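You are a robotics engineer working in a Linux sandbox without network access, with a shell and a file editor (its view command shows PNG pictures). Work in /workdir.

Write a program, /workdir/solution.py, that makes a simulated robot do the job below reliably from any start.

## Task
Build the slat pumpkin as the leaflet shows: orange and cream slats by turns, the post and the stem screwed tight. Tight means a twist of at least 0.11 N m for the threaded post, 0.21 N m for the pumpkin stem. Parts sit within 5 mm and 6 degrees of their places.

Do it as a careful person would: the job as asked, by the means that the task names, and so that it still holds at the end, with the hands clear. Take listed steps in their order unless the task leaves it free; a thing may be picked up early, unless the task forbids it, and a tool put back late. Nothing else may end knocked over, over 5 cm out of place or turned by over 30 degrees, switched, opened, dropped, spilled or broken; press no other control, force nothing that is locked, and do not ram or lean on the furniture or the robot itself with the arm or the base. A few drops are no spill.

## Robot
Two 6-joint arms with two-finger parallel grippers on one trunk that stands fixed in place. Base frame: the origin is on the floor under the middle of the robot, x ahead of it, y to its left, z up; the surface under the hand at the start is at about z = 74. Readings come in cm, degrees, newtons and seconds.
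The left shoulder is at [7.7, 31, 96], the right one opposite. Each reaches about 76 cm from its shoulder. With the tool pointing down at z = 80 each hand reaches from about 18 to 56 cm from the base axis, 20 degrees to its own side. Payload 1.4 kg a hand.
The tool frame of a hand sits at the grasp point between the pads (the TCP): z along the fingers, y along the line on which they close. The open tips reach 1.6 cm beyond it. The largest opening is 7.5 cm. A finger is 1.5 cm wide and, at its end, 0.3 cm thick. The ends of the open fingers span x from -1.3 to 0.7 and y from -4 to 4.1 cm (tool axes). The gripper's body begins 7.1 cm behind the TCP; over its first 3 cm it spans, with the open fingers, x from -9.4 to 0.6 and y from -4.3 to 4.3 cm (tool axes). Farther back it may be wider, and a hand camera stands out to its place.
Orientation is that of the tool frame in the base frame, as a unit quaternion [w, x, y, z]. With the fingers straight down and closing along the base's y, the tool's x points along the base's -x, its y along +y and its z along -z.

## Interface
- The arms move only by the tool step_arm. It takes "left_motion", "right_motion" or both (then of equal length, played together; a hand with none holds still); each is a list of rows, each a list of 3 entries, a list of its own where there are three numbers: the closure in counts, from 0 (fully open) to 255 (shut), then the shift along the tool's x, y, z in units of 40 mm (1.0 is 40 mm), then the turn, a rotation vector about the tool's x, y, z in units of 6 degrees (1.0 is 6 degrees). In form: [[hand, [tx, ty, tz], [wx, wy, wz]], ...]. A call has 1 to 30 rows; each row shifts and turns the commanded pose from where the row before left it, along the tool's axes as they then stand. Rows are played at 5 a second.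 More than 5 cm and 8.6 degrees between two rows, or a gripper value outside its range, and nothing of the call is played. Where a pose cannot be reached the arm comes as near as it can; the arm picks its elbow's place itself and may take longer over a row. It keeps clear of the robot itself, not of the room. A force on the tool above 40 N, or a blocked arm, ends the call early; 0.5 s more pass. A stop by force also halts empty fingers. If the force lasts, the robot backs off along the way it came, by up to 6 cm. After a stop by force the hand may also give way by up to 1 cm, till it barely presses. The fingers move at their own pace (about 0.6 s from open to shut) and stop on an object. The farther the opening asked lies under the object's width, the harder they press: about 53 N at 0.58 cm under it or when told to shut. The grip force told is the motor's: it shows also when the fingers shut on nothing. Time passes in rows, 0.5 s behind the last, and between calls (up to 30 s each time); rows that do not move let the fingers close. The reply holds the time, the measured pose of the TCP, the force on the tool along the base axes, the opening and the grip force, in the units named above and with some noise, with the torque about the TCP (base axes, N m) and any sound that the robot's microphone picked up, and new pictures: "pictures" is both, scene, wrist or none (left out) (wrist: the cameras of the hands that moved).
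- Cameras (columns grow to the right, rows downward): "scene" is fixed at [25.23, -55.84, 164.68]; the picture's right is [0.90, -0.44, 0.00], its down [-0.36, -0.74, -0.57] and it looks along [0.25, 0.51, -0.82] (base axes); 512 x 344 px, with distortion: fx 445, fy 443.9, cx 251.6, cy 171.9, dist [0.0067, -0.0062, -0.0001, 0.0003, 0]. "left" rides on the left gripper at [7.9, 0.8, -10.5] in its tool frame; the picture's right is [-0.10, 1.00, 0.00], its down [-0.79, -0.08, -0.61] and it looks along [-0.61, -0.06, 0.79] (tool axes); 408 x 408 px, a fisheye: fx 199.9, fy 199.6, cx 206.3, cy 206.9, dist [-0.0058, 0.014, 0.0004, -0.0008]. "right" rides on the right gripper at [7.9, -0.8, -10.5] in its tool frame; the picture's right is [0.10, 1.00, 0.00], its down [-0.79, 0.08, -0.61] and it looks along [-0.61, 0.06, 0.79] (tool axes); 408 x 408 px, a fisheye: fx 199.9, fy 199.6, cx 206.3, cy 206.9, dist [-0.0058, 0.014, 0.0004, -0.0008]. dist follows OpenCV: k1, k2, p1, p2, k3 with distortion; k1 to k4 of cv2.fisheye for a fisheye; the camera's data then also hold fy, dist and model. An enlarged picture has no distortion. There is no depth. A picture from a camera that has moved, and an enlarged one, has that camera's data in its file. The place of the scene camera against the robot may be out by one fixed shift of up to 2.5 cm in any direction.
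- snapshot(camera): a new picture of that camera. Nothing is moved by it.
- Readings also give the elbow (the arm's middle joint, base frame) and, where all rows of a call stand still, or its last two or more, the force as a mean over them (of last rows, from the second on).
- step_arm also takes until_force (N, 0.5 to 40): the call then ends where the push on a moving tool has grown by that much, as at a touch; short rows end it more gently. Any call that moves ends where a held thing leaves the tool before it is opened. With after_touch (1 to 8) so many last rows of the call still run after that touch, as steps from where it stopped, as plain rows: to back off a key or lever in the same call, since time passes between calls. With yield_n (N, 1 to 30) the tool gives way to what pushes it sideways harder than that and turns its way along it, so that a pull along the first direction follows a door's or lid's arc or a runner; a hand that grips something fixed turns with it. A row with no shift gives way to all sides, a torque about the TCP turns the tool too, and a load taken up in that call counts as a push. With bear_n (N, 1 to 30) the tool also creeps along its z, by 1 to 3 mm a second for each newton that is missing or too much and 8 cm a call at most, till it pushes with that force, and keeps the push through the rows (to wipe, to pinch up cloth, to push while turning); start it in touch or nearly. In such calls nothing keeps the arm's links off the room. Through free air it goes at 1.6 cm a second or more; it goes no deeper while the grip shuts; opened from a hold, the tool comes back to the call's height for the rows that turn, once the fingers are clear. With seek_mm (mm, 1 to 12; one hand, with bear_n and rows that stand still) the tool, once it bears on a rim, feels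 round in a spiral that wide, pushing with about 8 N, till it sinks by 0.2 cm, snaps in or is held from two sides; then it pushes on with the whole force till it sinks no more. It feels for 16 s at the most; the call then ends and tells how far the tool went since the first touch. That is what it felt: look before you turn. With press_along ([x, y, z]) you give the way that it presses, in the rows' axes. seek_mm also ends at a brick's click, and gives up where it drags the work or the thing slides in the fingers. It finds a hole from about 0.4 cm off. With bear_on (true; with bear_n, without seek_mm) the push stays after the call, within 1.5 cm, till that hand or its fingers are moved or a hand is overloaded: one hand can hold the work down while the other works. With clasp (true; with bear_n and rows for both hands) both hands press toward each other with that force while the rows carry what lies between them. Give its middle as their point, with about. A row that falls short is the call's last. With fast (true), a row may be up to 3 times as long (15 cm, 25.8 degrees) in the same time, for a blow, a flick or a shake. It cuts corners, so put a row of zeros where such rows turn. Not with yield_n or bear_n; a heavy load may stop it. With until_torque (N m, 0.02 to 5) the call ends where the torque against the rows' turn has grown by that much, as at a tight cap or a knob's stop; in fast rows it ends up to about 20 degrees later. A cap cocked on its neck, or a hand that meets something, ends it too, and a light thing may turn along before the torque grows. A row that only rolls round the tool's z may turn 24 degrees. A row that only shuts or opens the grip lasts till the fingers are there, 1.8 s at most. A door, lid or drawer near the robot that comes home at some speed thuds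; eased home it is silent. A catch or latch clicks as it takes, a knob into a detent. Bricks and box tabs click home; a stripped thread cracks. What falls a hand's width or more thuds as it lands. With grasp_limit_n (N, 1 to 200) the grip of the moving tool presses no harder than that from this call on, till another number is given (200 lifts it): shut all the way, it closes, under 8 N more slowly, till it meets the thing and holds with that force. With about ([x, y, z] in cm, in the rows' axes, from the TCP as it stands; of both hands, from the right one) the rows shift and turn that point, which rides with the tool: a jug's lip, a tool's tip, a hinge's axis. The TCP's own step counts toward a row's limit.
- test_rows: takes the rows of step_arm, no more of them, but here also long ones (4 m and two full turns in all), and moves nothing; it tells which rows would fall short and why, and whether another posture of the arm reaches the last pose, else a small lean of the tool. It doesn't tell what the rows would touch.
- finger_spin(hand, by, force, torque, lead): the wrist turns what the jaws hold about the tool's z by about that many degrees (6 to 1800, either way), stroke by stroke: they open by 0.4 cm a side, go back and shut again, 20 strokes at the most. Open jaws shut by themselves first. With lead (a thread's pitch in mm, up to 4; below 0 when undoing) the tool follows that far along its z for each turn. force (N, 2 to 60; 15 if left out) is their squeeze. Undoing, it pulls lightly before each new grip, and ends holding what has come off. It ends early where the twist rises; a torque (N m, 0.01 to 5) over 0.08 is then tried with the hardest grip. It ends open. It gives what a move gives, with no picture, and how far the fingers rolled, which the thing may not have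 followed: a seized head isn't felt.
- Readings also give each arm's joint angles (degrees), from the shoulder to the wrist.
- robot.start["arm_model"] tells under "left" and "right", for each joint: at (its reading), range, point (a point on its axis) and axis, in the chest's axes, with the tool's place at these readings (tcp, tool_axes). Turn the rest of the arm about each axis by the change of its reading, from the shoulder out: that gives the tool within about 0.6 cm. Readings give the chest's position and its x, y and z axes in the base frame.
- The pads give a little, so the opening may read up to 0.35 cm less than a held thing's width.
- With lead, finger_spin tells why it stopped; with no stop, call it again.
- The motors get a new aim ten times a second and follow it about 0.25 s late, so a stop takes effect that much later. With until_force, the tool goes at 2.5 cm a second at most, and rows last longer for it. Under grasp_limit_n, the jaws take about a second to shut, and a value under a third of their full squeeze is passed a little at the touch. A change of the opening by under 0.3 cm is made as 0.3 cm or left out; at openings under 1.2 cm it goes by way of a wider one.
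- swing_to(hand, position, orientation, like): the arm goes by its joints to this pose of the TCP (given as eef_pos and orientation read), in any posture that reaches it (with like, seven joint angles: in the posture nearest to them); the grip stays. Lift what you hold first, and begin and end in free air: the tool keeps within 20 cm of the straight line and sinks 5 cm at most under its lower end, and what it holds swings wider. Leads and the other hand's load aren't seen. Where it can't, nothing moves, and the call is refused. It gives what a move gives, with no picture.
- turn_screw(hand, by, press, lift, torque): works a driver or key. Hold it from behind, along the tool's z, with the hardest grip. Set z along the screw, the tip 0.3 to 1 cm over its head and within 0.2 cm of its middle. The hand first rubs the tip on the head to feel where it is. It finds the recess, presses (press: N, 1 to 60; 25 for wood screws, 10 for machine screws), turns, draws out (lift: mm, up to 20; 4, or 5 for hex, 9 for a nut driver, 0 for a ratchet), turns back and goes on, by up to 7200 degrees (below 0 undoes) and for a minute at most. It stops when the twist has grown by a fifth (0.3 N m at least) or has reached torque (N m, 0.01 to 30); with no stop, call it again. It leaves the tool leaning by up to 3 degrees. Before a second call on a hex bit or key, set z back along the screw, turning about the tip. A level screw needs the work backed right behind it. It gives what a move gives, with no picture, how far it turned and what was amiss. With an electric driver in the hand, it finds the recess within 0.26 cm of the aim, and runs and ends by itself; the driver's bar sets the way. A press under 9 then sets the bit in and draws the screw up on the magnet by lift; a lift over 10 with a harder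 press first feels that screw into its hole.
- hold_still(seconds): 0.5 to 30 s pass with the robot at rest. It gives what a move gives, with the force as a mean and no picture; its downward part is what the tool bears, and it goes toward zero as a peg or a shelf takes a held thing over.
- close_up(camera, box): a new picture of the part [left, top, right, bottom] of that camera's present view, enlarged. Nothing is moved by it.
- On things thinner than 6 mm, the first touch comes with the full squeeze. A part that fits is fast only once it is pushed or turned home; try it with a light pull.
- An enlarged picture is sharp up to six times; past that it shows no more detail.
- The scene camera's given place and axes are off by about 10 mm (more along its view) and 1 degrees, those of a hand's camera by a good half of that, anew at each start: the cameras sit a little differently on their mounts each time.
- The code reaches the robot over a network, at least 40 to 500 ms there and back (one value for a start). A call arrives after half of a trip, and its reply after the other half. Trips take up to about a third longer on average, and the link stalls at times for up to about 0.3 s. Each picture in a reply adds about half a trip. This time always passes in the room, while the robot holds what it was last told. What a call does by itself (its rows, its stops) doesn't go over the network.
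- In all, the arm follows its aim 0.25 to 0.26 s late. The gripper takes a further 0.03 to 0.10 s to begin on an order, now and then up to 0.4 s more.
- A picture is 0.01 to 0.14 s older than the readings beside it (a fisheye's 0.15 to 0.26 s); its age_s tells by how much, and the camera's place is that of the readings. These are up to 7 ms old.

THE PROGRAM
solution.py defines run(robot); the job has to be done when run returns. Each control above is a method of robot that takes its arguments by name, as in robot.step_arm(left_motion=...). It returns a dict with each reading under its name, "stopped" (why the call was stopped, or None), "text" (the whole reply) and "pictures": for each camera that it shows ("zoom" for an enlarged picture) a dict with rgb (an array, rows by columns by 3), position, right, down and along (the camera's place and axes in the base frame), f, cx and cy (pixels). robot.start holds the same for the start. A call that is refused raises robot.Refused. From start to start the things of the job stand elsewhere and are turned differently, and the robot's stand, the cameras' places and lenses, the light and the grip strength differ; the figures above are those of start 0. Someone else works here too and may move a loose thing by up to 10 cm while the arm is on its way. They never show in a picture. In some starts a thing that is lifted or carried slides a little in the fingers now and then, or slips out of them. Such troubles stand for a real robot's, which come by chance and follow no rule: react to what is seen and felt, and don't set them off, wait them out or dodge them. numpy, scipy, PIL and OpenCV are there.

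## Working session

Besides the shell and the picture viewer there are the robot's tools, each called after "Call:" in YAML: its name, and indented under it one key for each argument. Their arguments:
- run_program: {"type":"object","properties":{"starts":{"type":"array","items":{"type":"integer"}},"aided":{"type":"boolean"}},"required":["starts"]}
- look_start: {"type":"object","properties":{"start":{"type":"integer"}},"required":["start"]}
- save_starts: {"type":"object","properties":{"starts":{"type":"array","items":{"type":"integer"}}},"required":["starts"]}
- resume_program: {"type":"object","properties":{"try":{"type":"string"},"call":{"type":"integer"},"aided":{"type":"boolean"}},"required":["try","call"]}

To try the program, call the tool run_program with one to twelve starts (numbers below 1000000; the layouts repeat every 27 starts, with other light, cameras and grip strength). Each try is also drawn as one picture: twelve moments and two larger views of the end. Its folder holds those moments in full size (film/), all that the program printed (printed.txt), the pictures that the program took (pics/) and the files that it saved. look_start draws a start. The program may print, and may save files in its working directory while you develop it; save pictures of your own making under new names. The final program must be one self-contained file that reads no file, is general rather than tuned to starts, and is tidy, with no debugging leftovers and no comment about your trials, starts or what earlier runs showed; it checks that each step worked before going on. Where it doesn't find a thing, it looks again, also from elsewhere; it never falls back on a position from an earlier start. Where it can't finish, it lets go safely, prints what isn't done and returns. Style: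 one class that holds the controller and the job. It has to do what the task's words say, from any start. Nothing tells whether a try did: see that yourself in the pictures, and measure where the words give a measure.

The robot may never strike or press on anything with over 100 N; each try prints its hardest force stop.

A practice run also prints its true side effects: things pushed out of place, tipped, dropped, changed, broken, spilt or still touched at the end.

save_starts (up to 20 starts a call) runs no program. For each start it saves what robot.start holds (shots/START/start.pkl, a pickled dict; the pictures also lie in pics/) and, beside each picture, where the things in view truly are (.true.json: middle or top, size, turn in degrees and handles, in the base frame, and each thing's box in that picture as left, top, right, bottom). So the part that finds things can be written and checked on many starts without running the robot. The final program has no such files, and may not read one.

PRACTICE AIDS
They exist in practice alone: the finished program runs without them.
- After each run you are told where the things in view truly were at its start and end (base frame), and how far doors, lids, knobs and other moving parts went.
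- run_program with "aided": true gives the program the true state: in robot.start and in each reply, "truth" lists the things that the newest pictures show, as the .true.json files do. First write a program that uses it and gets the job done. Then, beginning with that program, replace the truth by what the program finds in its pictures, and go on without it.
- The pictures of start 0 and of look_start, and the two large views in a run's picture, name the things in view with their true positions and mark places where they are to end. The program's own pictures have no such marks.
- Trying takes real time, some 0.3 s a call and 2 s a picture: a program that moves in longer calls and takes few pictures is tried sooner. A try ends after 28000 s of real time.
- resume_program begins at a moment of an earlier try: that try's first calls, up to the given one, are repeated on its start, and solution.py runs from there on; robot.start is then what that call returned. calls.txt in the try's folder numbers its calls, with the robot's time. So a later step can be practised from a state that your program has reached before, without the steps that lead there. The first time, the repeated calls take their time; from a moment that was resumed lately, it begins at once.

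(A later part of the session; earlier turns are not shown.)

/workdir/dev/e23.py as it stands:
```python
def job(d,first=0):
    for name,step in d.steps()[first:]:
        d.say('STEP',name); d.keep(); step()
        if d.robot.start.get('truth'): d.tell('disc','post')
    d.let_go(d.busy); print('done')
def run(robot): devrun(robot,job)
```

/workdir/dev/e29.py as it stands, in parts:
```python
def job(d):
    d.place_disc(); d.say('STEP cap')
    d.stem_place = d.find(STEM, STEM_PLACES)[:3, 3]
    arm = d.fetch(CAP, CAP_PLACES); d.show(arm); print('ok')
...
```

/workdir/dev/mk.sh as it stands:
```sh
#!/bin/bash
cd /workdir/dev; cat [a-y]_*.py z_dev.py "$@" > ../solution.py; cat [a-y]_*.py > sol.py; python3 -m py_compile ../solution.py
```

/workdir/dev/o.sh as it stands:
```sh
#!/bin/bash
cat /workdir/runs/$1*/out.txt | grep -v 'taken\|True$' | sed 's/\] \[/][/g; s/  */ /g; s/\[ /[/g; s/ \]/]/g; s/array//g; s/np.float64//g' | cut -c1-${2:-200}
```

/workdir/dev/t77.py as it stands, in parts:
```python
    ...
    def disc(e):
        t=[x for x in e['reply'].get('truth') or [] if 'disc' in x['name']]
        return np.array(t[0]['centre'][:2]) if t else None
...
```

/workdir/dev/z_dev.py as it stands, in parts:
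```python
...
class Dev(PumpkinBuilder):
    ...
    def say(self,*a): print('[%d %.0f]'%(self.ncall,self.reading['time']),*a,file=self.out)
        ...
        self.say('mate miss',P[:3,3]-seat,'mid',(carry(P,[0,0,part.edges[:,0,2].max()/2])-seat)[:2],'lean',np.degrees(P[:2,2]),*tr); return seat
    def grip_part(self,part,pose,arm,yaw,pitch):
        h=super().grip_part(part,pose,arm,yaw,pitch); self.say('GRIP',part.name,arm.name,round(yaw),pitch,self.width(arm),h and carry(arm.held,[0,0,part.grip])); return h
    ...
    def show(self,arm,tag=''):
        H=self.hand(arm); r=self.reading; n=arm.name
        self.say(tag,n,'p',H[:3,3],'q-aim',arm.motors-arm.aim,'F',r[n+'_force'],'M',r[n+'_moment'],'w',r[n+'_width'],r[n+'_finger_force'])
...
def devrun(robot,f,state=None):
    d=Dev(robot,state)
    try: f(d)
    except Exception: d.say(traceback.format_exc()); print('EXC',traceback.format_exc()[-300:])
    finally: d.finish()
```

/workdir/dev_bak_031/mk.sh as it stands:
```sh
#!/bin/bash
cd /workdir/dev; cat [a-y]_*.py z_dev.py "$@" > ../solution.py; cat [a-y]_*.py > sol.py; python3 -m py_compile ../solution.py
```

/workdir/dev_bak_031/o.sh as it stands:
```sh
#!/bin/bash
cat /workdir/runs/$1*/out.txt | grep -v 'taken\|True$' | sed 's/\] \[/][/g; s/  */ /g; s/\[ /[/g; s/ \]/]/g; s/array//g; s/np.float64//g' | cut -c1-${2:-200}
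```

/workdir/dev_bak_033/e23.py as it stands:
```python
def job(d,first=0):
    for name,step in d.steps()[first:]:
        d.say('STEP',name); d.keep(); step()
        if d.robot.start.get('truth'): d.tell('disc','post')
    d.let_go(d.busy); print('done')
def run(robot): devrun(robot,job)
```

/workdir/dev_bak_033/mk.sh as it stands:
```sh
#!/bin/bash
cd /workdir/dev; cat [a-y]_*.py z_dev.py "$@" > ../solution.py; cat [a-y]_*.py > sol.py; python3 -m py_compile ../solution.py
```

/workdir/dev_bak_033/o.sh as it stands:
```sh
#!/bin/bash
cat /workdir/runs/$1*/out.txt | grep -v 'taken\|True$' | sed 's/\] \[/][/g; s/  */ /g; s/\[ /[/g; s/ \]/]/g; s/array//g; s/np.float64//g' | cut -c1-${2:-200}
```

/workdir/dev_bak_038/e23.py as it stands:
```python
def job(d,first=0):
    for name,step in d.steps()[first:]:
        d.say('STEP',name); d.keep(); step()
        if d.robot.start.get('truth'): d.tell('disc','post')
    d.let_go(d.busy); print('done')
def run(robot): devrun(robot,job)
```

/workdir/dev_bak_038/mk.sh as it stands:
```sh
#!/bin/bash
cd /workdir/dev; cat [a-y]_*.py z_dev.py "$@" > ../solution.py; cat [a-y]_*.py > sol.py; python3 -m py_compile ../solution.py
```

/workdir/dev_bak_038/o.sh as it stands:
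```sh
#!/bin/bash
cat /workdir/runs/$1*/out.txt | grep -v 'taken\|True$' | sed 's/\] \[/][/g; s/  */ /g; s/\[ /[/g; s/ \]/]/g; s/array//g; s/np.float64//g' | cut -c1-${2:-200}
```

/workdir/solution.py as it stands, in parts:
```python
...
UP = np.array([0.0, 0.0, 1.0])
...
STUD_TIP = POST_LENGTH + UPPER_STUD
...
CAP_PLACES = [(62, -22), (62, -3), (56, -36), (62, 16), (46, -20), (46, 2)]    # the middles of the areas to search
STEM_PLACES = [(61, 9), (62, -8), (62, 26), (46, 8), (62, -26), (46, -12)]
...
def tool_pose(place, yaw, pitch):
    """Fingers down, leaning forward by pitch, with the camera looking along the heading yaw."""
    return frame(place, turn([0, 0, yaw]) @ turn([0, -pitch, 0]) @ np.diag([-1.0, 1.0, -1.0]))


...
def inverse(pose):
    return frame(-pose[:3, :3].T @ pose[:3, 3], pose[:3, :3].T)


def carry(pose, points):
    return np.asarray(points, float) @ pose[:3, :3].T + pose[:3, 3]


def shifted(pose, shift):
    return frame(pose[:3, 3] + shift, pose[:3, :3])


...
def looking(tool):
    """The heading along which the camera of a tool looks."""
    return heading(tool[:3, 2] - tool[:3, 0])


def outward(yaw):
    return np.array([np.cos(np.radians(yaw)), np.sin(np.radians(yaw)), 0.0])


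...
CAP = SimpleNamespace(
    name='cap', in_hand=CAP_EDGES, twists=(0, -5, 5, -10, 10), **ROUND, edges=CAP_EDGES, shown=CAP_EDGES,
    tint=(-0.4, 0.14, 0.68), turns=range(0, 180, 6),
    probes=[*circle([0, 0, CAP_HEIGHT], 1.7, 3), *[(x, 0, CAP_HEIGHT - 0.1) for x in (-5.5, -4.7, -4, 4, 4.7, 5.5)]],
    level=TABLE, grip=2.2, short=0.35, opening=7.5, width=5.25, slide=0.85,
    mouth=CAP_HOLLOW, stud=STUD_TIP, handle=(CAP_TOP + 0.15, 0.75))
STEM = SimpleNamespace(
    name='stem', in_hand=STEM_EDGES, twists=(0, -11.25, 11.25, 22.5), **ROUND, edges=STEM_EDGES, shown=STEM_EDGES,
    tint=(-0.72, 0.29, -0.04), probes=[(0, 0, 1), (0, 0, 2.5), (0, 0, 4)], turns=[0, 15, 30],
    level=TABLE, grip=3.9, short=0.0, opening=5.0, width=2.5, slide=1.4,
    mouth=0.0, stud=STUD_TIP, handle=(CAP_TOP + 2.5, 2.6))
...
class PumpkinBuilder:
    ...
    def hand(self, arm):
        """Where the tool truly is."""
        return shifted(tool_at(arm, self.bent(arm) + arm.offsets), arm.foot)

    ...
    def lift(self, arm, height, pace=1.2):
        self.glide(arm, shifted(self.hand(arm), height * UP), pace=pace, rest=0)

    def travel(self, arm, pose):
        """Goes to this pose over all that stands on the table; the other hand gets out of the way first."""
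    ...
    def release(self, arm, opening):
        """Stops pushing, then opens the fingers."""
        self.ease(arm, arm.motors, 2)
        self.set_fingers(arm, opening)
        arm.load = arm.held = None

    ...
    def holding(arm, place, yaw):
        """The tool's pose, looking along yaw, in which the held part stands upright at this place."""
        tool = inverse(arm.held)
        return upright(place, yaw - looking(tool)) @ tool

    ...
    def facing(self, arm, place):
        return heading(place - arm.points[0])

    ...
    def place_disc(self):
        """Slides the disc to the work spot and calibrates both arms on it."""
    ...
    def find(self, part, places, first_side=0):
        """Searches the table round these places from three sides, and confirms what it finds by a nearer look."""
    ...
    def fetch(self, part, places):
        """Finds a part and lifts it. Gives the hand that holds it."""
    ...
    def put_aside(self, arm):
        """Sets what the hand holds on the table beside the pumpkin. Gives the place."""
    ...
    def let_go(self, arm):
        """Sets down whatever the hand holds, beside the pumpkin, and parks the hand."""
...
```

```bash
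cd /workdir/dev; cat >> z_dev.py <<'E'
_slid=slid_too_far
def slid_too_far(part,held):
    d=_DEV[0]; t=inverse(held); d.say('SLIDE',part.name,(t[2,3]-part.grip).round(2),'ahead',(-t[:3,3]@outward(looking(t))).round(2),_slid(part,held))
    e=d.log[-1]
    if e['control']=='close_up' and 'fit2' not in e:
        a=d.left if e['kw']['camera']=='left' else d.right; e['fit2']=(part.in_hand,d.hand(a)@held); e['held0']=held
    return _slid(part,held)
_DEV=[None]
E
sed -i 's/^    d=Dev(robot,state)$/    d=Dev(robot,state); _DEV[0]=d/' z_dev.py
cat > e30.py <<'E'
def job(d):
    d.place_disc(); d.say('STEP cap')
    d.stem_place = d.find(STEM, STEM_PLACES)[:3, 3]
    real=d.approach; todo=[]
    def approach(arm,part,pose,near):
        p=real(arm,part,pose,near)
        if p is not None and todo and sys._getframe(1).f_code.co_name=='grip_part': p=shifted(p,todo.pop()*UP); d.say('INJECT')
        return p
    d.approach=approach
    for part,places,up in ((CAP,CAP_PLACES,1.15),(STEM,[d.stem_place[:2],*STEM_PLACES],1.8)):
        todo.append(up)
        arm = d.fetch(part, places); d.show(arm)
        d.travel(arm, d.holding(arm, carry(d.disc,[0,0,STUD_TIP+3.5]), d.facing(arm,d.disc[:3,3])+(55 if part is STEM else 0)))
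        pl=d.put_aside(arm); d.say('ASIDE',pl)
        arm = d.fetch(part, [pl,*places]); d.show(arm); d.stem_place=None
        if part is CAP:
            d.travel(arm,d.holding(arm,[30,45*arm.side,76.5],0)); d.lift(arm,-2.8,pace=0.4); d.release(arm,7.5); d.lift(arm,5)
    d.let_go(d.busy); print('ok')
def run(robot): devrun(robot,job)
E
./mk.sh e30.py; python3 - <<'E'
import sys; sys.path.insert(0,'/workdir')
import solution as S, types, io
d=types.SimpleNamespace(say=print,log=[dict(control='x')]); S._DEV[0]=d
print(S.slid_too_far(S.CAP,S.inverse(S.tool_pose([-.3,0,3.3],0,30))))
E
```

```text
SLIDE cap 1.1 ahead 0.3 True
True
```

Call:
run_program:
  starts: [454701,127,94447,116]

```text
start 454701: the program ran to its end; ended at 126 s after 66 calls; force stops 0; side effects: none; picture: runs/048_start454701/film.png
truly, at the start (base frame, cm): slotted disc middle [41.8, 12.5, 75.8], turned 95.0 degrees; orange pumpkin slat middle [50.5, 38.7, 81.7], turned 0.0 degrees; cream pumpkin slat middle [50.5, 34.6, 81.7], turned 0.0 degrees; orange pumpkin slat middle [50.5, -16.4, 81.7], turned 0.0 degrees; cream pumpkin slat middle [50.5, 26.4, 81.7], turned 0.0 degrees; orange pumpkin slat middle [50.5, 30.5, 81.7], turned 0.0 degrees; cream pumpkin slat middle [50.5, -12.3, 81.7], turned 0.0 degrees; orange pumpkin slat middle [50.5, 22.3, 81.7], turned 0.0 degrees; cream pumpkin slat middle [50.5, -28.7, 81.7], turned 0.0 degrees; orange pumpkin slat middle [50.5, -24.6, 81.7], turned 0.0 degrees; cream pumpkin slat middle [50.5, -20.5, 81.7], turned 0.0 degrees; leaf cap middle [65.7, -19.3, 75.1], turned 86.0 degrees; threaded post middle [62.5, 25.0, 82.2], turned -90.0 degrees; pumpkin stem middle [58.7, 15.9, 76.4], turned 67.0 degrees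; cone pick middle [22.5, -61.5, 78.1], turned -90.0 degrees; bow tie joiner middle [45.5, 51.9, 75.6], turned -90.0 degrees
truly, at the end (base frame, cm): slotted disc middle [30.3, 0.3, 75.8], turned 95.0 degrees; orange pumpkin slat middle [50.5, 38.7, 81.7], turned 0.0 degrees; cream pumpkin slat middle [50.5, 34.6, 81.7], turned 0.0 degrees; orange pumpkin slat middle [50.5, -16.4, 81.7], turned 0.0 degrees; cream pumpkin slat middle [50.5, 26.4, 81.7], turned 0.0 degrees; orange pumpkin slat middle [50.5, 30.5, 81.7], turned 0.0 degrees; cream pumpkin slat middle [50.5, -12.3, 81.7], turned 0.0 degrees; orange pumpkin slat middle [50.5, 22.3, 81.7], turned 0.0 degrees; cream pumpkin slat middle [50.5, -28.7, 81.7], turned 0.0 degrees; orange pumpkin slat middle [50.5, -24.6, 81.7], turned 0.0 degrees; cream pumpkin slat middle [50.5, -20.5, 81.7], turned 0.0 degrees; leaf cap middle [65.7, -19.3, 75.1], turned 86.0 degrees; threaded post middle [62.5, 25.0, 82.2], turned -90.0 degrees; pumpkin stem middle [58.7, 15.9, 76.4], turned 67.0 degrees; cone pick middle [22.5, -61.5, 78.1], turned -90.0 degrees; rose pick middle [30.8, -61.4, 77.0], turned -90.0 degrees
EXC on.py", line 1848, in keep
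    def keep(self): self.states[self.ncall]=self.light()
                                            ~~~~~~~~~~^^
  File "solution.py", line 1847, in light
    return pickle.dumps(d)
           ~~~~~~~~~~~~^^^
AttributeError: Can't get local object 'job.<locals>.approach'

start 127: the program ran to its end; ended at 119 s after 67 calls; force stops 0; side effects: none; picture: runs/048_start127/film.png
truly, at the start (base frame, cm): slotted disc middle [47.9, 5.2, 75.8], turned -93.0 degrees; orange pumpkin slat middle [50.5, 38.7, 81.7], turned 0.0 degrees; cream pumpkin slat middle [50.5, 34.6, 81.7], turned 0.0 degrees; orange pumpkin slat middle [50.5, -16.4, 81.7], turned 0.0 degrees; cream pumpkin slat middle [50.5, 26.4, 81.7], turned 0.0 degrees; orange pumpkin slat middle [50.5, 30.5, 81.7], turned 0.0 degrees; cream pumpkin slat middle [50.5, -12.3, 81.7], turned 0.0 degrees; orange pumpkin slat middle [50.5, 22.3, 81.7], turned 0.0 degrees; cream pumpkin slat middle [50.5, -28.7, 81.7], turned 0.0 degrees; orange pumpkin slat middle [50.5, -24.6, 81.7], turned 0.0 degrees; cream pumpkin slat middle [50.5, -20.5, 81.7], turned 0.0 degrees; leaf cap middle [63.9, -8.2, 75.1], turned -10.0 degrees; threaded post middle [62.5, 25.0, 82.2], turned -90.0 degrees; pumpkin stem middle [68.3, 4.5, 76.4], turned -168.0 degrees; cone pick middle [22.5, -61.5, 78.1], turned -90.0 degrees; rose pick middle [30.8, -61.4, 77.0], turned -90.0 degrees
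truly, at the end (base frame, cm): slotted disc middle [29.8, 0.5, 75.8], turned -93.0 degrees; orange pumpkin slat middle [50.5, 38.7, 81.7], turned 0.0 degrees; cream pumpkin slat middle [50.5, 34.6, 81.7], turned 0.0 degrees; orange pumpkin slat middle [50.5, -16.4, 81.7], turned 0.0 degrees; cream pumpkin slat middle [50.5, 26.4, 81.7], turned 0.0 degrees; orange pumpkin slat middle [50.5, 30.5, 81.7], turned 0.0 degrees; cream pumpkin slat middle [50.5, -12.3, 81.7], turned 0.0 degrees; orange pumpkin slat middle [50.5, 22.3, 81.7], turned 0.0 degrees; cream pumpkin slat middle [50.5, -28.7, 81.7], turned 0.0 degrees; orange pumpkin slat middle [50.5, -24.6, 81.7], turned 0.0 degrees; cream pumpkin slat middle [50.5, -20.5, 81.7], turned 0.0 degrees; leaf cap middle [63.9, -8.2, 75.1], turned -10.0 degrees; threaded post middle [62.5, 25.0, 82.2], turned -90.0 degrees; pumpkin stem middle [68.3, 4.5, 76.4], turned -168.0 degrees; cone pick middle [22.5, -61.5, 78.1], turned -90.0 degrees; rose pick middle [30.8, -61.4, 77.0], turned -90.0 degrees
EXC on.py", line 1848, in keep
    def keep(self): self.states[self.ncall]=self.light()
                                            ~~~~~~~~~~^^
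  File "solution.py", line 1847, in light
    return pickle.dumps(d)
           ~~~~~~~~~~~~^^^
AttributeError: Can't get local object 'job.<locals>.approach'

start 94447: the program ran to its end; ended at 115 s after 65 calls; force stops 0; side effects: none; picture: runs/048_start94447/film.png
truly, at the start (base frame, cm): slotted disc middle [57.4, 0.0, 75.8], turned 2.0 degrees; orange pumpkin slat middle [50.5, 33.7, 81.7], turned 0.0 degrees; cream pumpkin slat middle [50.5, 29.6, 81.7], turned 0.0 degrees; orange pumpkin slat middle [50.5, -21.4, 81.7], turned 0.0 degrees; cream pumpkin slat middle [50.5, 21.4, 81.7], turned 0.0 degrees; orange pumpkin slat middle [50.5, 25.5, 81.7], turned 0.0 degrees; cream pumpkin slat middle [50.5, -17.3, 81.7], turned 0.0 degrees; orange pumpkin slat middle [50.5, 17.3, 81.7], turned 0.0 degrees; cream pumpkin slat middle [50.5, -33.7, 81.7], turned 0.0 degrees; orange pumpkin slat middle [50.5, -29.6, 81.7], turned 0.0 degrees; cream pumpkin slat middle [50.5, -25.5, 81.7], turned 0.0 degrees; leaf cap middle [63.7, -14.1, 75.1], turned -9.0 degrees; threaded post middle [62.5, 20.0, 82.2], turned -90.0 degrees; pumpkin stem middle [69.3, 2.8, 76.4], turned -97.0 degrees; bow tie joiner middle [45.5, 46.9, 75.6], turned -90.0 degrees; bow tie joiner middle [45.5, 53.3, 75.6], turned -90.0 degrees
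truly, at the end (base frame, cm): slotted disc middle [30.8, -0.3, 75.8], turned 0.0 degrees; orange pumpkin slat middle [50.5, 33.7, 81.7], turned 0.0 degrees; cream pumpkin slat middle [50.5, 29.6, 81.7], turned 0.0 degrees; orange pumpkin slat middle [50.5, -21.4, 81.7], turned 0.0 degrees; cream pumpkin slat middle [50.5, 21.4, 81.7], turned 0.0 degrees; orange pumpkin slat middle [50.5, 25.5, 81.7], turned 0.0 degrees; cream pumpkin slat middle [50.5, -17.3, 81.7], turned 0.0 degrees; orange pumpkin slat middle [50.5, 17.3, 81.7], turned 0.0 degrees; cream pumpkin slat middle [50.5, -33.7, 81.7], turned 0.0 degrees; orange pumpkin slat middle [50.5, -29.6, 81.7], turned 0.0 degrees; cream pumpkin slat middle [50.5, -25.5, 81.7], turned 0.0 degrees; leaf cap middle [63.7, -14.1, 75.1], turned -9.0 degrees; threaded post middle [62.5, 20.0, 82.2], turned -90.0 degrees; pumpkin stem middle [69.3, 2.8, 76.4], turned -97.0 degrees; bow tie joiner middle [45.5, 46.9, 75.6], turned -90.0 degrees; bow tie joiner middle [45.5, 53.3, 75.6], turned -90.0 degrees
EXC on.py", line 1848, in keep
    def keep(self): self.states[self.ncall]=self.light()
                                            ~~~~~~~~~~^^
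  File "solution.py", line 1847, in light
    return pickle.dumps(d)
           ~~~~~~~~~~~~^^^
AttributeError: Can't get local object 'job.<locals>.approach'

start 116: the program ran to its end; ended at 149 s after 68 calls; force stops 0; side effects: none; picture: runs/048_start116/film.png
truly, at the start (base frame, cm): slotted disc middle [42.5, 11.7, 75.8], turned -76.0 degrees; orange pumpkin slat middle [50.5, 38.7, 81.7], turned 0.0 degrees; cream pumpkin slat middle [50.5, 34.6, 81.7], turned 0.0 degrees; orange pumpkin slat middle [50.5, -16.4, 81.7], turned 0.0 degrees; cream pumpkin slat middle [50.5, 26.4, 81.7], turned 0.0 degrees; orange pumpkin slat middle [50.5, 30.5, 81.7], turned 0.0 degrees; cream pumpkin slat middle [50.5, -12.3, 81.7], turned 0.0 degrees; orange pumpkin slat middle [50.5, 22.3, 81.7], turned 0.0 degrees; cream pumpkin slat middle [50.5, -28.7, 81.7], turned 0.0 degrees; orange pumpkin slat middle [50.5, -24.6, 81.7], turned 0.0 degrees; cream pumpkin slat middle [50.5, -20.5, 81.7], turned 0.0 degrees; leaf cap middle [66.8, -24.7, 75.1], turned 96.0 degrees; threaded post middle [62.5, 25.0, 82.2], turned -90.0 degrees; pumpkin stem middle [57.3, -1.2, 76.4], turned -130.0 degrees; cone pick middle [22.5, -61.5, 78.1], turned -90.0 degrees; rose pick middle [30.8, -61.4, 77.0], turned -90.0 degrees
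truly, at the end (base frame, cm): slotted disc middle [30.2, 0.4, 75.8], turned -75.0 degrees; orange pumpkin slat middle [50.5, 38.7, 81.7], turned 0.0 degrees; cream pumpkin slat middle [50.5, 34.6, 81.7], turned 0.0 degrees; orange pumpkin slat middle [50.5, -16.4, 81.7], turned 0.0 degrees; cream pumpkin slat middle [50.5, 26.4, 81.7], turned 0.0 degrees; orange pumpkin slat middle [50.5, 30.5, 81.7], turned 0.0 degrees; cream pumpkin slat middle [50.5, -12.3, 81.7], turned 0.0 degrees; orange pumpkin slat middle [50.5, 22.3, 81.7], turned 0.0 degrees; cream pumpkin slat middle [50.5, -28.7, 81.7], turned 0.0 degrees; orange pumpkin slat middle [50.5, -24.6, 81.7], turned 0.0 degrees; cream pumpkin slat middle [50.5, -20.5, 81.7], turned 0.0 degrees; leaf cap middle [66.8, -24.7, 75.1], turned 96.0 degrees; threaded post middle [62.5, 25.0, 82.2], turned -90.0 degrees; pumpkin stem middle [57.3, -1.2, 76.4], turned -130.0 degrees; cone pick middle [22.5, -61.5, 78.1], turned -90.0 degrees; rose pick middle [30.8, -61.4, 77.0], turned -90.0 degrees
EXC on.py", line 1848, in keep
    def keep(self): self.states[self.ncall]=self.light()
                                            ~~~~~~~~~~^^
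  File "solution.py", line 1847, in light
    return pickle.dumps(d)
           ~~~~~~~~~~~~^^^
AttributeError: Can't get local object 'job.<locals>.approach'
```

```bash
cd /workdir/dev; python3 - <<'E'
s=open('e30.py').read()
s=s.replace("real=d.approach; todo=[]","real=Dev.approach; todo=[]").replace("def approach(arm,part,pose,near):\n        p=real(arm,","def approach(self,arm,part,pose,near):\n        p=real(self,arm,").replace("d.approach=approach","Dev.approach=approach")
open('e30.py','w').write(s)
E
./mk.sh e30.py; cat e30.py | head -10
```

```text
def job(d):
    d.place_disc(); d.say('STEP cap')
    d.stem_place = d.find(STEM, STEM_PLACES)[:3, 3]
    real=Dev.approach; todo=[]
    def approach(self,arm,part,pose,near):
        p=real(self,arm,part,pose,near)
        if p is not None and todo and sys._getframe(1).f_code.co_name=='grip_part': p=shifted(p,todo.pop()*UP); d.say('INJECT')
        return p
    Dev.approach=approach
    for part,places,up in ((CAP,CAP_PLACES,1.15),(STEM,[d.stem_place[:2],*STEM_PLACES],1.8)):
```

Call:
run_program:
  starts: [454701,127,94447]

```text
start 454701: the program ran to its end; ended at 518 s after 282 calls; force stops 0; side effects: none; picture: runs/049_start454701/film.png
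truly, at the start (base frame, cm): slotted disc middle [41.8, 12.5, 75.8], turned 95.0 degrees; orange pumpkin slat middle [50.5, 38.7, 81.7], turned 0.0 degrees; cream pumpkin slat middle [50.5, 34.6, 81.7], turned 0.0 degrees; orange pumpkin slat middle [50.5, -16.4, 81.7], turned 0.0 degrees; cream pumpkin slat middle [50.5, 26.4, 81.7], turned 0.0 degrees; orange pumpkin slat middle [50.5, 30.5, 81.7], turned 0.0 degrees; cream pumpkin slat middle [50.5, -12.3, 81.7], turned 0.0 degrees; orange pumpkin slat middle [50.5, 22.3, 81.7], turned 0.0 degrees; cream pumpkin slat middle [50.5, -28.7, 81.7], turned 0.0 degrees; orange pumpkin slat middle [50.5, -24.6, 81.7], turned 0.0 degrees; cream pumpkin slat middle [50.5, -20.5, 81.7], turned 0.0 degrees; leaf cap middle [65.7, -19.3, 75.1], turned 86.0 degrees; threaded post middle [62.5, 25.0, 82.2], turned -90.0 degrees; pumpkin stem middle [58.7, 15.9, 76.4], turned 67.0 degrees; cone pick middle [22.5, -61.5, 78.1], turned -90.0 degrees; bow tie joiner middle [45.5, 51.9, 75.6], turned -90.0 degrees
truly, at the end (base frame, cm): slotted disc middle [30.5, 0.4, 75.8], turned 95.0 degrees; orange pumpkin slat middle [50.5, 38.7, 81.7], turned 0.0 degrees; cream pumpkin slat middle [50.5, 34.6, 81.7], turned 0.0 degrees; orange pumpkin slat middle [50.5, -15.7, 81.7], turned 0.0 degrees; cream pumpkin slat middle [50.5, 26.4, 81.7], turned 0.0 degrees; orange pumpkin slat middle [50.5, 30.5, 81.7], turned 0.0 degrees; cream pumpkin slat middle [50.5, -12.3, 81.7], turned 0.0 degrees; orange pumpkin slat middle [50.5, 22.3, 81.7], turned 0.0 degrees; cream pumpkin slat middle [50.5, -29.3, 81.8], turned 0.0 degrees; orange pumpkin slat middle [43.5, -24.5, 75.9], turned -93.0 degrees; cream pumpkin slat middle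 [48.1, -19.0, 82.8], turned 0.0 degrees; leaf cap middle [34.7, -23.7, 75.5], turned 29.0 degrees; threaded post middle [62.5, 25.0, 82.2], turned -90.0 degrees; pumpkin stem middle [58.7, 15.9, 76.4], turned 67.0 degrees; bow tie joiner middle [45.5, 51.9, 75.6], turned -90.0 degrees; dahlia pick middle [38.6, -61.6, 76.8], turned -90.0 degrees
EXC n devrun
    try: f(d)
         ~^^^
  File "solution.py", line 1886, in job
    arm = d.fetch(part, [pl,*places]); d.show(arm); d.stem_place=None
  File "solution.py", line 1355, in fetch
    raise RuntimeError(f'the {part.name} could not be picked up')
RuntimeError: the cap could not be picked up

start 127: the program ran to its end; ended at 324 s after 189 calls; force stops 0; side effects: none; picture: runs/049_start127/film.png
truly, at the start (base frame, cm): slotted disc middle [47.9, 5.2, 75.8], turned -93.0 degrees; orange pumpkin slat middle [50.5, 38.7, 81.7], turned 0.0 degrees; cream pumpkin slat middle [50.5, 34.6, 81.7], turned 0.0 degrees; orange pumpkin slat middle [50.5, -16.4, 81.7], turned 0.0 degrees; cream pumpkin slat middle [50.5, 26.4, 81.7], turned 0.0 degrees; orange pumpkin slat middle [50.5, 30.5, 81.7], turned 0.0 degrees; cream pumpkin slat middle [50.5, -12.3, 81.7], turned 0.0 degrees; orange pumpkin slat middle [50.5, 22.3, 81.7], turned 0.0 degrees; cream pumpkin slat middle [50.5, -28.7, 81.7], turned 0.0 degrees; orange pumpkin slat middle [50.5, -24.6, 81.7], turned 0.0 degrees; cream pumpkin slat middle [50.5, -20.5, 81.7], turned 0.0 degrees; leaf cap middle [63.9, -8.2, 75.1], turned -10.0 degrees; threaded post middle [62.5, 25.0, 82.2], turned -90.0 degrees; pumpkin stem middle [68.3, 4.5, 76.4], turned -168.0 degrees; cone pick middle [22.5, -61.5, 78.1], turned -90.0 degrees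; rose pick middle [30.8, -61.4, 77.0], turned -90.0 degrees
truly, at the end (base frame, cm): slotted disc middle [29.9, 0.7, 75.8], turned -92.0 degrees; orange pumpkin slat middle [50.5, 38.7, 81.7], turned 0.0 degrees; cream pumpkin slat middle [50.5, 34.6, 81.7], turned 0.0 degrees; orange pumpkin slat middle [50.5, -16.4, 81.7], turned 0.0 degrees; cream pumpkin slat middle [50.5, 26.4, 81.7], turned 0.0 degrees; orange pumpkin slat middle [50.5, 30.5, 81.7], turned 0.0 degrees; cream pumpkin slat middle [50.5, -12.3, 81.7], turned 0.0 degrees; orange pumpkin slat middle [50.5, 22.3, 81.7], turned 0.0 degrees; cream pumpkin slat middle [50.5, -28.7, 81.7], turned 0.0 degrees; orange pumpkin slat middle [50.5, -24.6, 81.7], turned 0.0 degrees; cream pumpkin slat middle [50.5, -20.5, 81.7], turned 0.0 degrees; leaf cap middle [29.9, -44.0, 75.1], turned 0.0 degrees; threaded post middle [62.5, 25.0, 82.2], turned -90.0 degrees; pumpkin stem middle [35.2, 23.5, 76.4], turned -135.0 degrees; cone pick middle [22.5, -61.5, 78.1], turned -90.0 degrees; rose pick middle [30.8, -61.4, 77.0], turned -90.0 degrees
ok

start 94447: the program ran to its end; ended at 315 s after 184 calls; force stops 0; side effects: none; picture: runs/049_start94447/film.png
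truly, at the start (base frame, cm): slotted disc middle [57.4, 0.0, 75.8], turned 2.0 degrees; orange pumpkin slat middle [50.5, 33.7, 81.7], turned 0.0 degrees; cream pumpkin slat middle [50.5, 29.6, 81.7], turned 0.0 degrees; orange pumpkin slat middle [50.5, -21.4, 81.7], turned 0.0 degrees; cream pumpkin slat middle [50.5, 21.4, 81.7], turned 0.0 degrees; orange pumpkin slat middle [50.5, 25.5, 81.7], turned 0.0 degrees; cream pumpkin slat middle [50.5, -17.3, 81.7], turned 0.0 degrees; orange pumpkin slat middle [50.5, 17.3, 81.7], turned 0.0 degrees; cream pumpkin slat middle [50.5, -33.7, 81.7], turned 0.0 degrees; orange pumpkin slat middle [50.5, -29.6, 81.7], turned 0.0 degrees; cream pumpkin slat middle [50.5, -25.5, 81.7], turned 0.0 degrees; leaf cap middle [63.7, -14.1, 75.1], turned -9.0 degrees; threaded post middle [62.5, 20.0, 82.2], turned -90.0 degrees; pumpkin stem middle [69.3, 2.8, 76.4], turned -97.0 degrees; bow tie joiner middle [45.5, 46.9, 75.6], turned -90.0 degrees; bow tie joiner middle [45.5, 53.3, 75.6], turned -90.0 degrees
truly, at the end (base frame, cm): slotted disc middle [30.7, -0.3, 75.8], turned 0.0 degrees; orange pumpkin slat middle [50.5, 33.7, 81.7], turned 0.0 degrees; cream pumpkin slat middle [50.5, 29.6, 81.7], turned 0.0 degrees; orange pumpkin slat middle [50.5, -21.4, 81.7], turned 0.0 degrees; cream pumpkin slat middle [50.5, 21.4, 81.7], turned 0.0 degrees; orange pumpkin slat middle [50.5, 25.5, 81.7], turned 0.0 degrees; cream pumpkin slat middle [50.5, -17.3, 81.7], turned 0.0 degrees; orange pumpkin slat middle [50.5, 17.3, 81.7], turned 0.0 degrees; cream pumpkin slat middle [50.5, -33.7, 81.7], turned 0.0 degrees; orange pumpkin slat middle [50.5, -29.6, 81.7], turned 0.0 degrees; cream pumpkin slat middle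 [50.5, -25.5, 81.7], turned 0.0 degrees; leaf cap middle [30.3, -44.1, 75.1], turned 2.0 degrees; threaded post middle [62.5, 20.0, 82.2], turned -90.0 degrees; pumpkin stem middle [35.3, 24.0, 76.4], turned -62.0 degrees; bow tie joiner middle [45.5, 46.9, 75.6], turned -90.0 degrees; bow tie joiner middle [45.5, 53.3, 75.6], turned -90.0 degrees
ok
```

```bash
cd /workdir/dev; for s in 454701 127 94447; do echo == $s; ./o.sh 049_start$s 130 | sed -n '/STEP cap/,$p' | grep -v 'settle\| p \['; done
```

```text
== 454701
[60 112] STEP cap
[65 122] part stem (([58.83, 16.54, 73.83]), ([0.4 , -0.19, -1.09]))
[69 129] part cap (([65.54, -20.28, 73.58]), ([0.05, 0.42, 85.08]))
[69 129] PULL [65.54 -20.28 73.58] 85 right 9.3 42.0 [3.8 0.6 0.] 9.3 0.0
[72 139] part cap (([65.43, -19.76, 73.41]), ([0.15, 0.34, 84.72]))
[81 158] part cap (([59.08, -21.5 , 73.58]), ([0.11, 0.2 , 84.54]))
[84 168] part cap None
[86 171] part cap (([59.1 , -21.19, 73.58]), ([-0.06, 0.55, 84.24]))
[86 171] INJECT
[94 184] SLIDE cap 0.55 ahead 0.92 False
[94 184] GRIP cap right 59 22 5.23 [-0.97 -0. -0.06]
[106 209] ASIDE [34.43 -24.04]
[110 213] part cap None
[123 234] part cap (([34.29, -24.39, 74.27]), ([-0.01, -0.43, 27.05]))
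[126 241] part cap None
[128 245] part cap None
[128 245] GRIP cap right 26 16 7.49 False
[132 250] part cap (([34.4 , -24.44, 74.19]), ([-0.15, -0.18, 27.9]))
[135 258] part cap None
[137 261] part cap None
[137 261] GRIP cap right 26 16 7.49 False
[141 267] part cap (([34.45, -24.45, 74.14]), ([-0.13, -0.16, 28.13]))
[144 274] part cap None
[146 278] part cap None
[146 278] GRIP cap right 26 16 7.49 False
[150 284] part cap (([34.52, -24.39, 74.31]), ([0.04, -0.45, 25.58]))
[153 293] part cap None
[155 296] part cap None
[155 296] GRIP cap right 26 16 7.49 False
[159 303] part cap (([34.48, -24.41, 74.33]), ([0.08, -0.51, 25.35]))
[162 311] part cap None
[164 315] part cap None
[164 315] GRIP cap right 26 16 7.49 False
[168 321] part cap (([34.5 , -24.38, 74.35]), ([0.01, -0.48, 25.54]))
[171 330] part cap None
[173 333] part cap None
[173 333] GRIP cap right 26 16 7.49 False
[177 338] part cap None
[180 343] part cap None
[183 347] part cap None
[186 352] part cap None
[189 356] part cap (([34.17, -24.44, 74.29]), ([-0.01, -0.46, 27.6]))
[192 364] part cap None
[194 368] part cap None
[194 368] GRIP cap right 26 16 7.49 False
[198 373] part cap None
[201 378] part cap None
[204 382] part cap (([34.12, -24.51, 74.27]), ([-0.02, -0.44, 27.64]))
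[207 390] part cap None
[209 394] part cap None
[209 394] GRIP cap right 26 16 7.49 False
[213 399] part cap None
[216 404] part cap None
[219 408] part cap None
[222 413] part cap None
[225 417] part cap None
[228 422] part cap None
[231 426] part cap None
[234 430] part cap None
[237 435] part cap None
[250 457] part cap (([34.28, -24.27, 74.2]), ([0.04, -0.42, 28.48]))
[253 465] part cap None
[255 468] part cap None
[255 468] GRIP cap right 26 16 7.49 False
[259 474] part cap (([34.42, -24.44, 74.23]), ([-0.19, -0.26, 27.61]))
[262 481] part cap None
[264 485] part cap None
[264 485] GRIP cap right 26 16 7.49 False
[268 490] part cap (([34.44, -24.43, 74.18]), ([-0.16, -0.2 , 27.68]))
[271 498] part cap None
[273 501] part cap None
[273 501] GRIP cap right 26 16 7.49 False
[277 506] part cap (([34.42, -24.42, 74.16]), ([-0.17, -0.16, 27.92]))
[280 514] part cap None
[282 517] part cap None
[282 517] GRIP cap right 26 16 7.49 False
[282 517] Traceback (most recent call last):
 File "solution.py", line 1861, in devrun
 try: f(d)
 ~^^^
 File "solution.py", line 1886, in job
 arm = d.fetch(part, [pl,*places]); d.show(arm); d.stem_place=None
 File "solution.py", line 1355, in fetch
 raise RuntimeError(f'the {part.name} could not be picked up')
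RuntimeError: the cap could not be picked up

== 127
[61 105] STEP cap
[66 115] part stem (([68.43, 5.25, 73.77]), ([0.33, -0.2 , -10.26]))
[72 125] part cap (([64.24, -8.92, 73.63]), ([0.24, 0.26, 169.42]))
[75 135] part cap (([64.03, -8.69, 73.74]), ([0.09, 0.31, 168.9]))
[75 135] INJECT
[87 154] GRIP cap right -10 40 7.49 False
[91 158] part cap (([64.33, -8.57, 73.47]), ([0.43, 0.26, 166.03]))
[94 167] part cap (([64.27, -8.4 , 73.68]), ([-0. , 0.37, 165.43]))
[102 179] SLIDE cap -0.1 ahead 0.11 False
[102 179] GRIP cap right 0 38 5.28 [-0.27 0. 0.08]
[114 202] ASIDE [35.05 -24.2]
[118 206] part cap (([34.7 , -24.63, 73.72]), ([0.25, 0.08, 166.01]))
[121 214] part cap (([34.94, -24.3 , 73.76]), ([0.03, 0.39, 165.98]))
[128 224] SLIDE cap -0.03 ahead 0.32 False
[128 224] GRIP cap right -14 16 5.28 [-0.38 0. 0.02]
[141 247] part stem (([68.3 , 5.36, 73.9]), ([0.23, -0.15, -11.2]))
[144 252] part stem (([68.49, 5.18, 73.7]), ([0.31, -0.33, 35.08]))
[144 252] INJECT
[152 263] SLIDE stem 0.87 ahead 0.25 False
[152 263] GRIP stem left -22 48 2.68 [-0.9 0. -0.26]
[163 285] ASIDE [37.19 23.85]
[167 290] part stem (([36.52, 24.27, 74.02]), ([0.65, -0.04, 11.61]))
[170 295] part stem (([36.73, 23.97, 73.87]), ([0.56, -0.33, 11.94]))
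[177 304] SLIDE stem 0.13 ahead 0.2 False
[177 304] GRIP stem left -11 16 2.6 [-0.1 -0. -0.05]
== 94447
[60 104] STEP cap
[64 111] part stem (([69.04, 3.59, 73.64]), ([0.26, -0.37, 16.13]))
[68 118] part cap (([63.8 , -14.62, 73.52]), ([0.14, 0.2 , 171.12]))
[71 127] part cap (([63.84, -14.31, 73.87]), ([-0.01, 0.33, 170.86]))
[71 127] INJECT
[83 147] GRIP cap right -5 30 7.5 False
[87 151] part cap (([63.7 , -14.04, 73.62]), ([0.33, -0.08, 173.17]))
[90 160] part cap (([63.72, -13.89, 73.86]), ([-0.05, 0.21, 172.78]))
[97 170] SLIDE cap -0.03 ahead 0.29 False
[97 170] GRIP cap right -5 30 5.26 [-0.22 0. 0.11]
[109 193] ASIDE [35.08 -23.95]
[113 197] part cap (([34.82, -24.24, 73.69]), ([-0.05, 0.35, -2.51]))
[116 205] part cap (([35.13, -24.08, 73.76]), ([-0.12, 0.14, -2.39]))
[123 215] SLIDE cap 0.17 ahead 0.28 False
[123 215] GRIP cap right -4 16 5.27 [-0.25 -0. 0.23]
[136 238] part stem (([69.15, 3.57, 73.7]), ([0.23, -0.35, 15.97]))
[139 244] part stem (([69.29, 3.35, 73.61]), ([0.14, -0.16, 17.23]))
[139 244] INJECT
[147 255] SLIDE stem 0.72 ahead 0.31 False
[147 255] GRIP stem left -23 50 2.68 [0.32 -0. 0.06]
[158 276] ASIDE [35.56 23.97]
[162 281] part stem (([35.93, 24.32, 73.94]), ([0.58, 0.08, -7.78]))
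[165 286] part stem (([36.15, 24.02, 73.72]), ([0.52, -0.11, -7.99]))
[172 296] SLIDE stem -0.04 ahead -0.0 False
[172 296] GRIP stem left -11 16 2.62 [0.03 -0. -0.08]
```

View /workdir/runs/049_start454701/film.png

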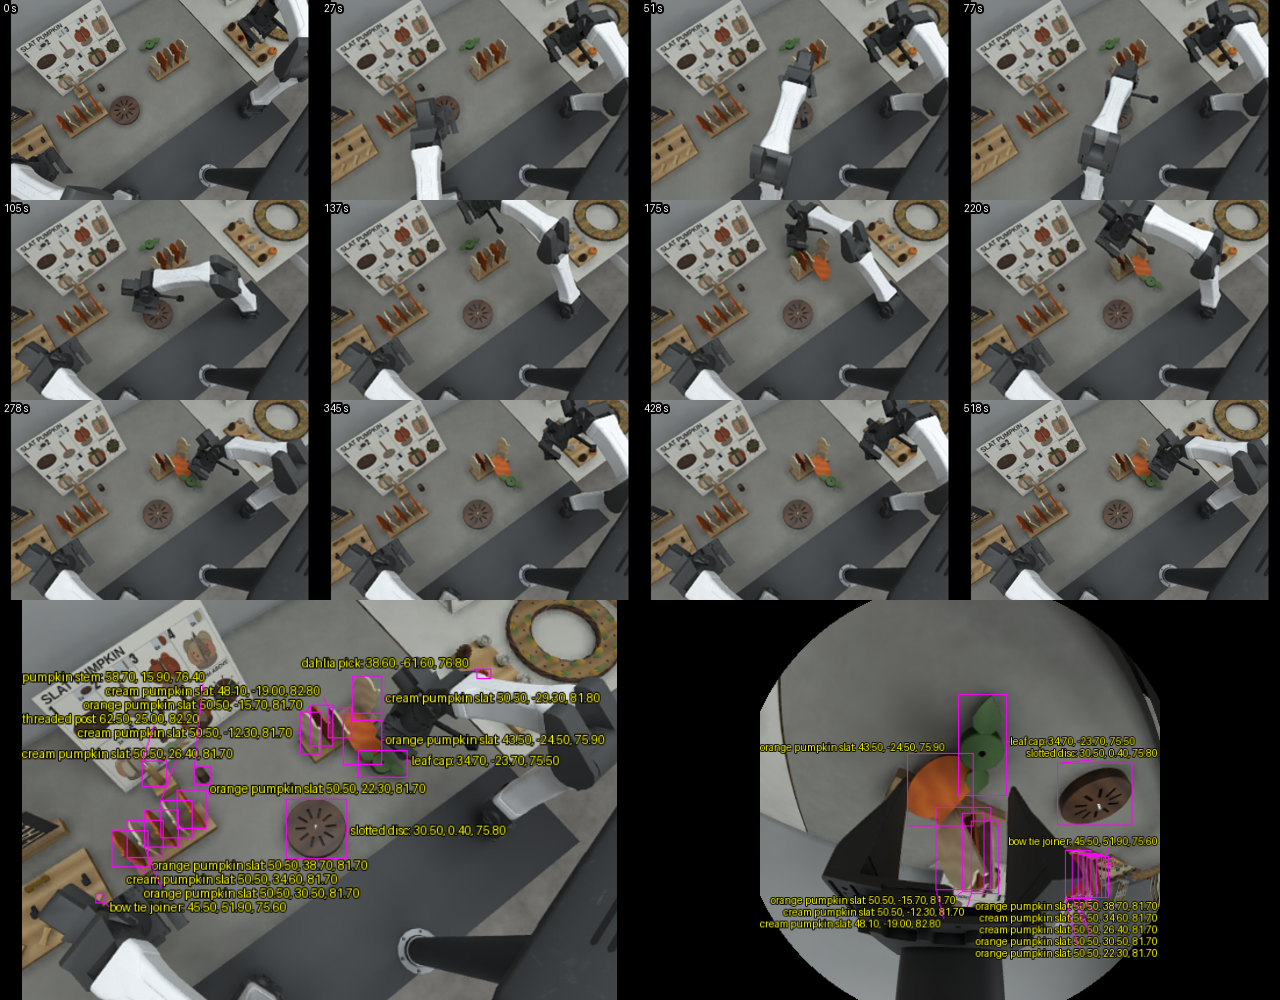

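```bash
cd /workdir/dev; cat t63.py; python3 t63.py 049_start454701:81,84,86,94,110,123,126 049_start127:102,152,177 049_start94447:97,147
```

```text
from off import *
import sys
ims=[];lab=[]
for a in sys.argv[1:]:
    r,ns=a.split(':'); L={e['n']:e for e in log(r)}
    for n in map(int,ns.split(',')):
        e=L[n]; v=pic(e); im=np.clip(v.rgb*1.15,0,255).astype(np.uint8)
        if 'fit' in e and e['fit'][1] is not None:
            k,p=e['fit']; overlay(v,np.vstack([slot_edges(range(10)),DISC_EDGES]) if isinstance(k,str) else k,p,im=im)
        if 'fit2' in e:
            E,P=e['fit2']; hand=e['arms'][e['kw']['camera']]['hand']
            if 'held0' in e: overlay(v,E,hand@e['held0'],(255,0,0),im)
            overlay(v,E,P,(0,255,255),im)
        ims.append(im); lab.append(f'{r[4:]} {n}')
mont(ims,cols=3,labels=lab)
```

View /workdir/m1.png

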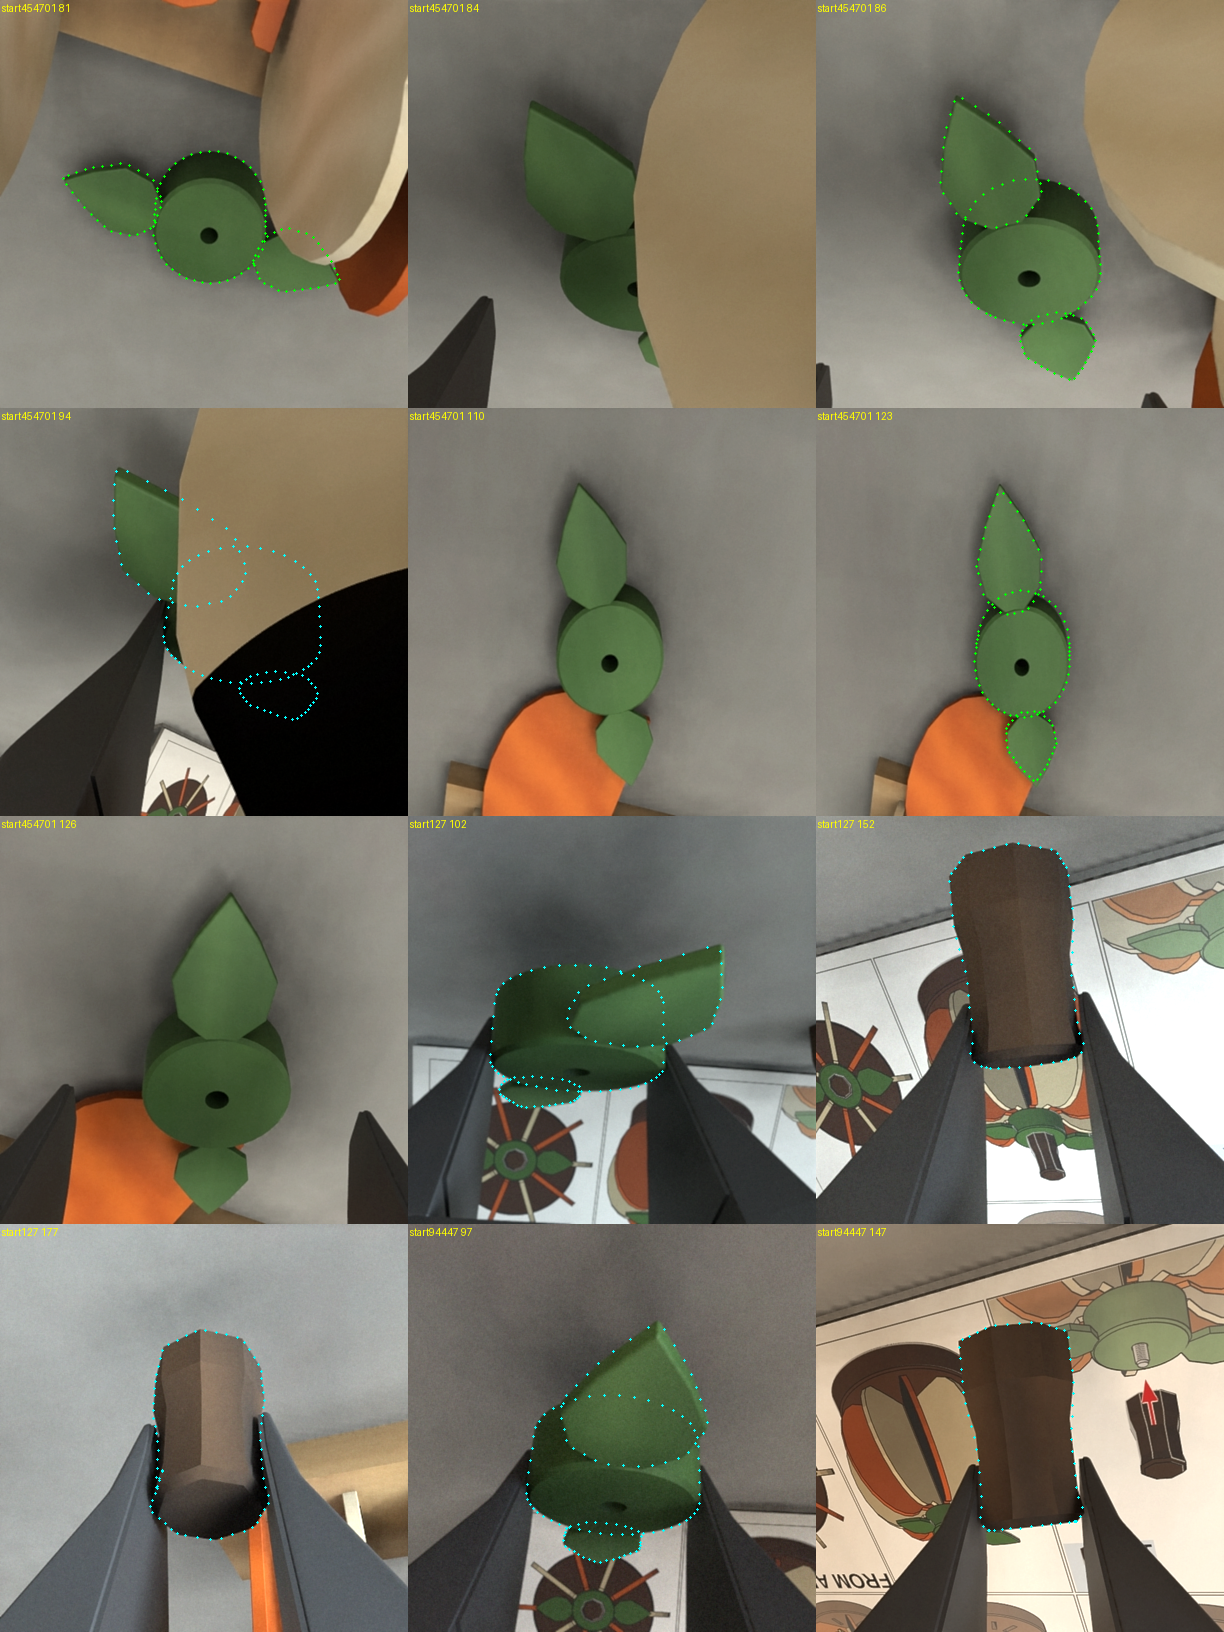

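```bash
cd /workdir/dev; cat > e31.py <<'E'
_real=Dev.approach; _ups={'cap':[0.6,0.6],'stem':[1.2,1.2],'post':[]}; _ans={'cap':[True,False,True,True],'stem':[True,False,True,True],'post':[]}
def _approach(self,arm,part,pose,near):
    p=_real(self,arm,part,pose,near)
    if p is not None and _ups[part.name] and sys._getframe(1).f_code.co_name=='grip_part': p=shifted(p,_ups[part.name].pop()*UP); self.say('INJECT')
    return p
Dev.approach=_approach
_slid2=slid_too_far
def slid_too_far(part,held):
    r=_slid2(part,held)
    return _ans[part.name].pop(0) if _ans[part.name] else r
E
cat e23.py >> e31.py; ./mk.sh e31.py
```

```text
(no output)
```

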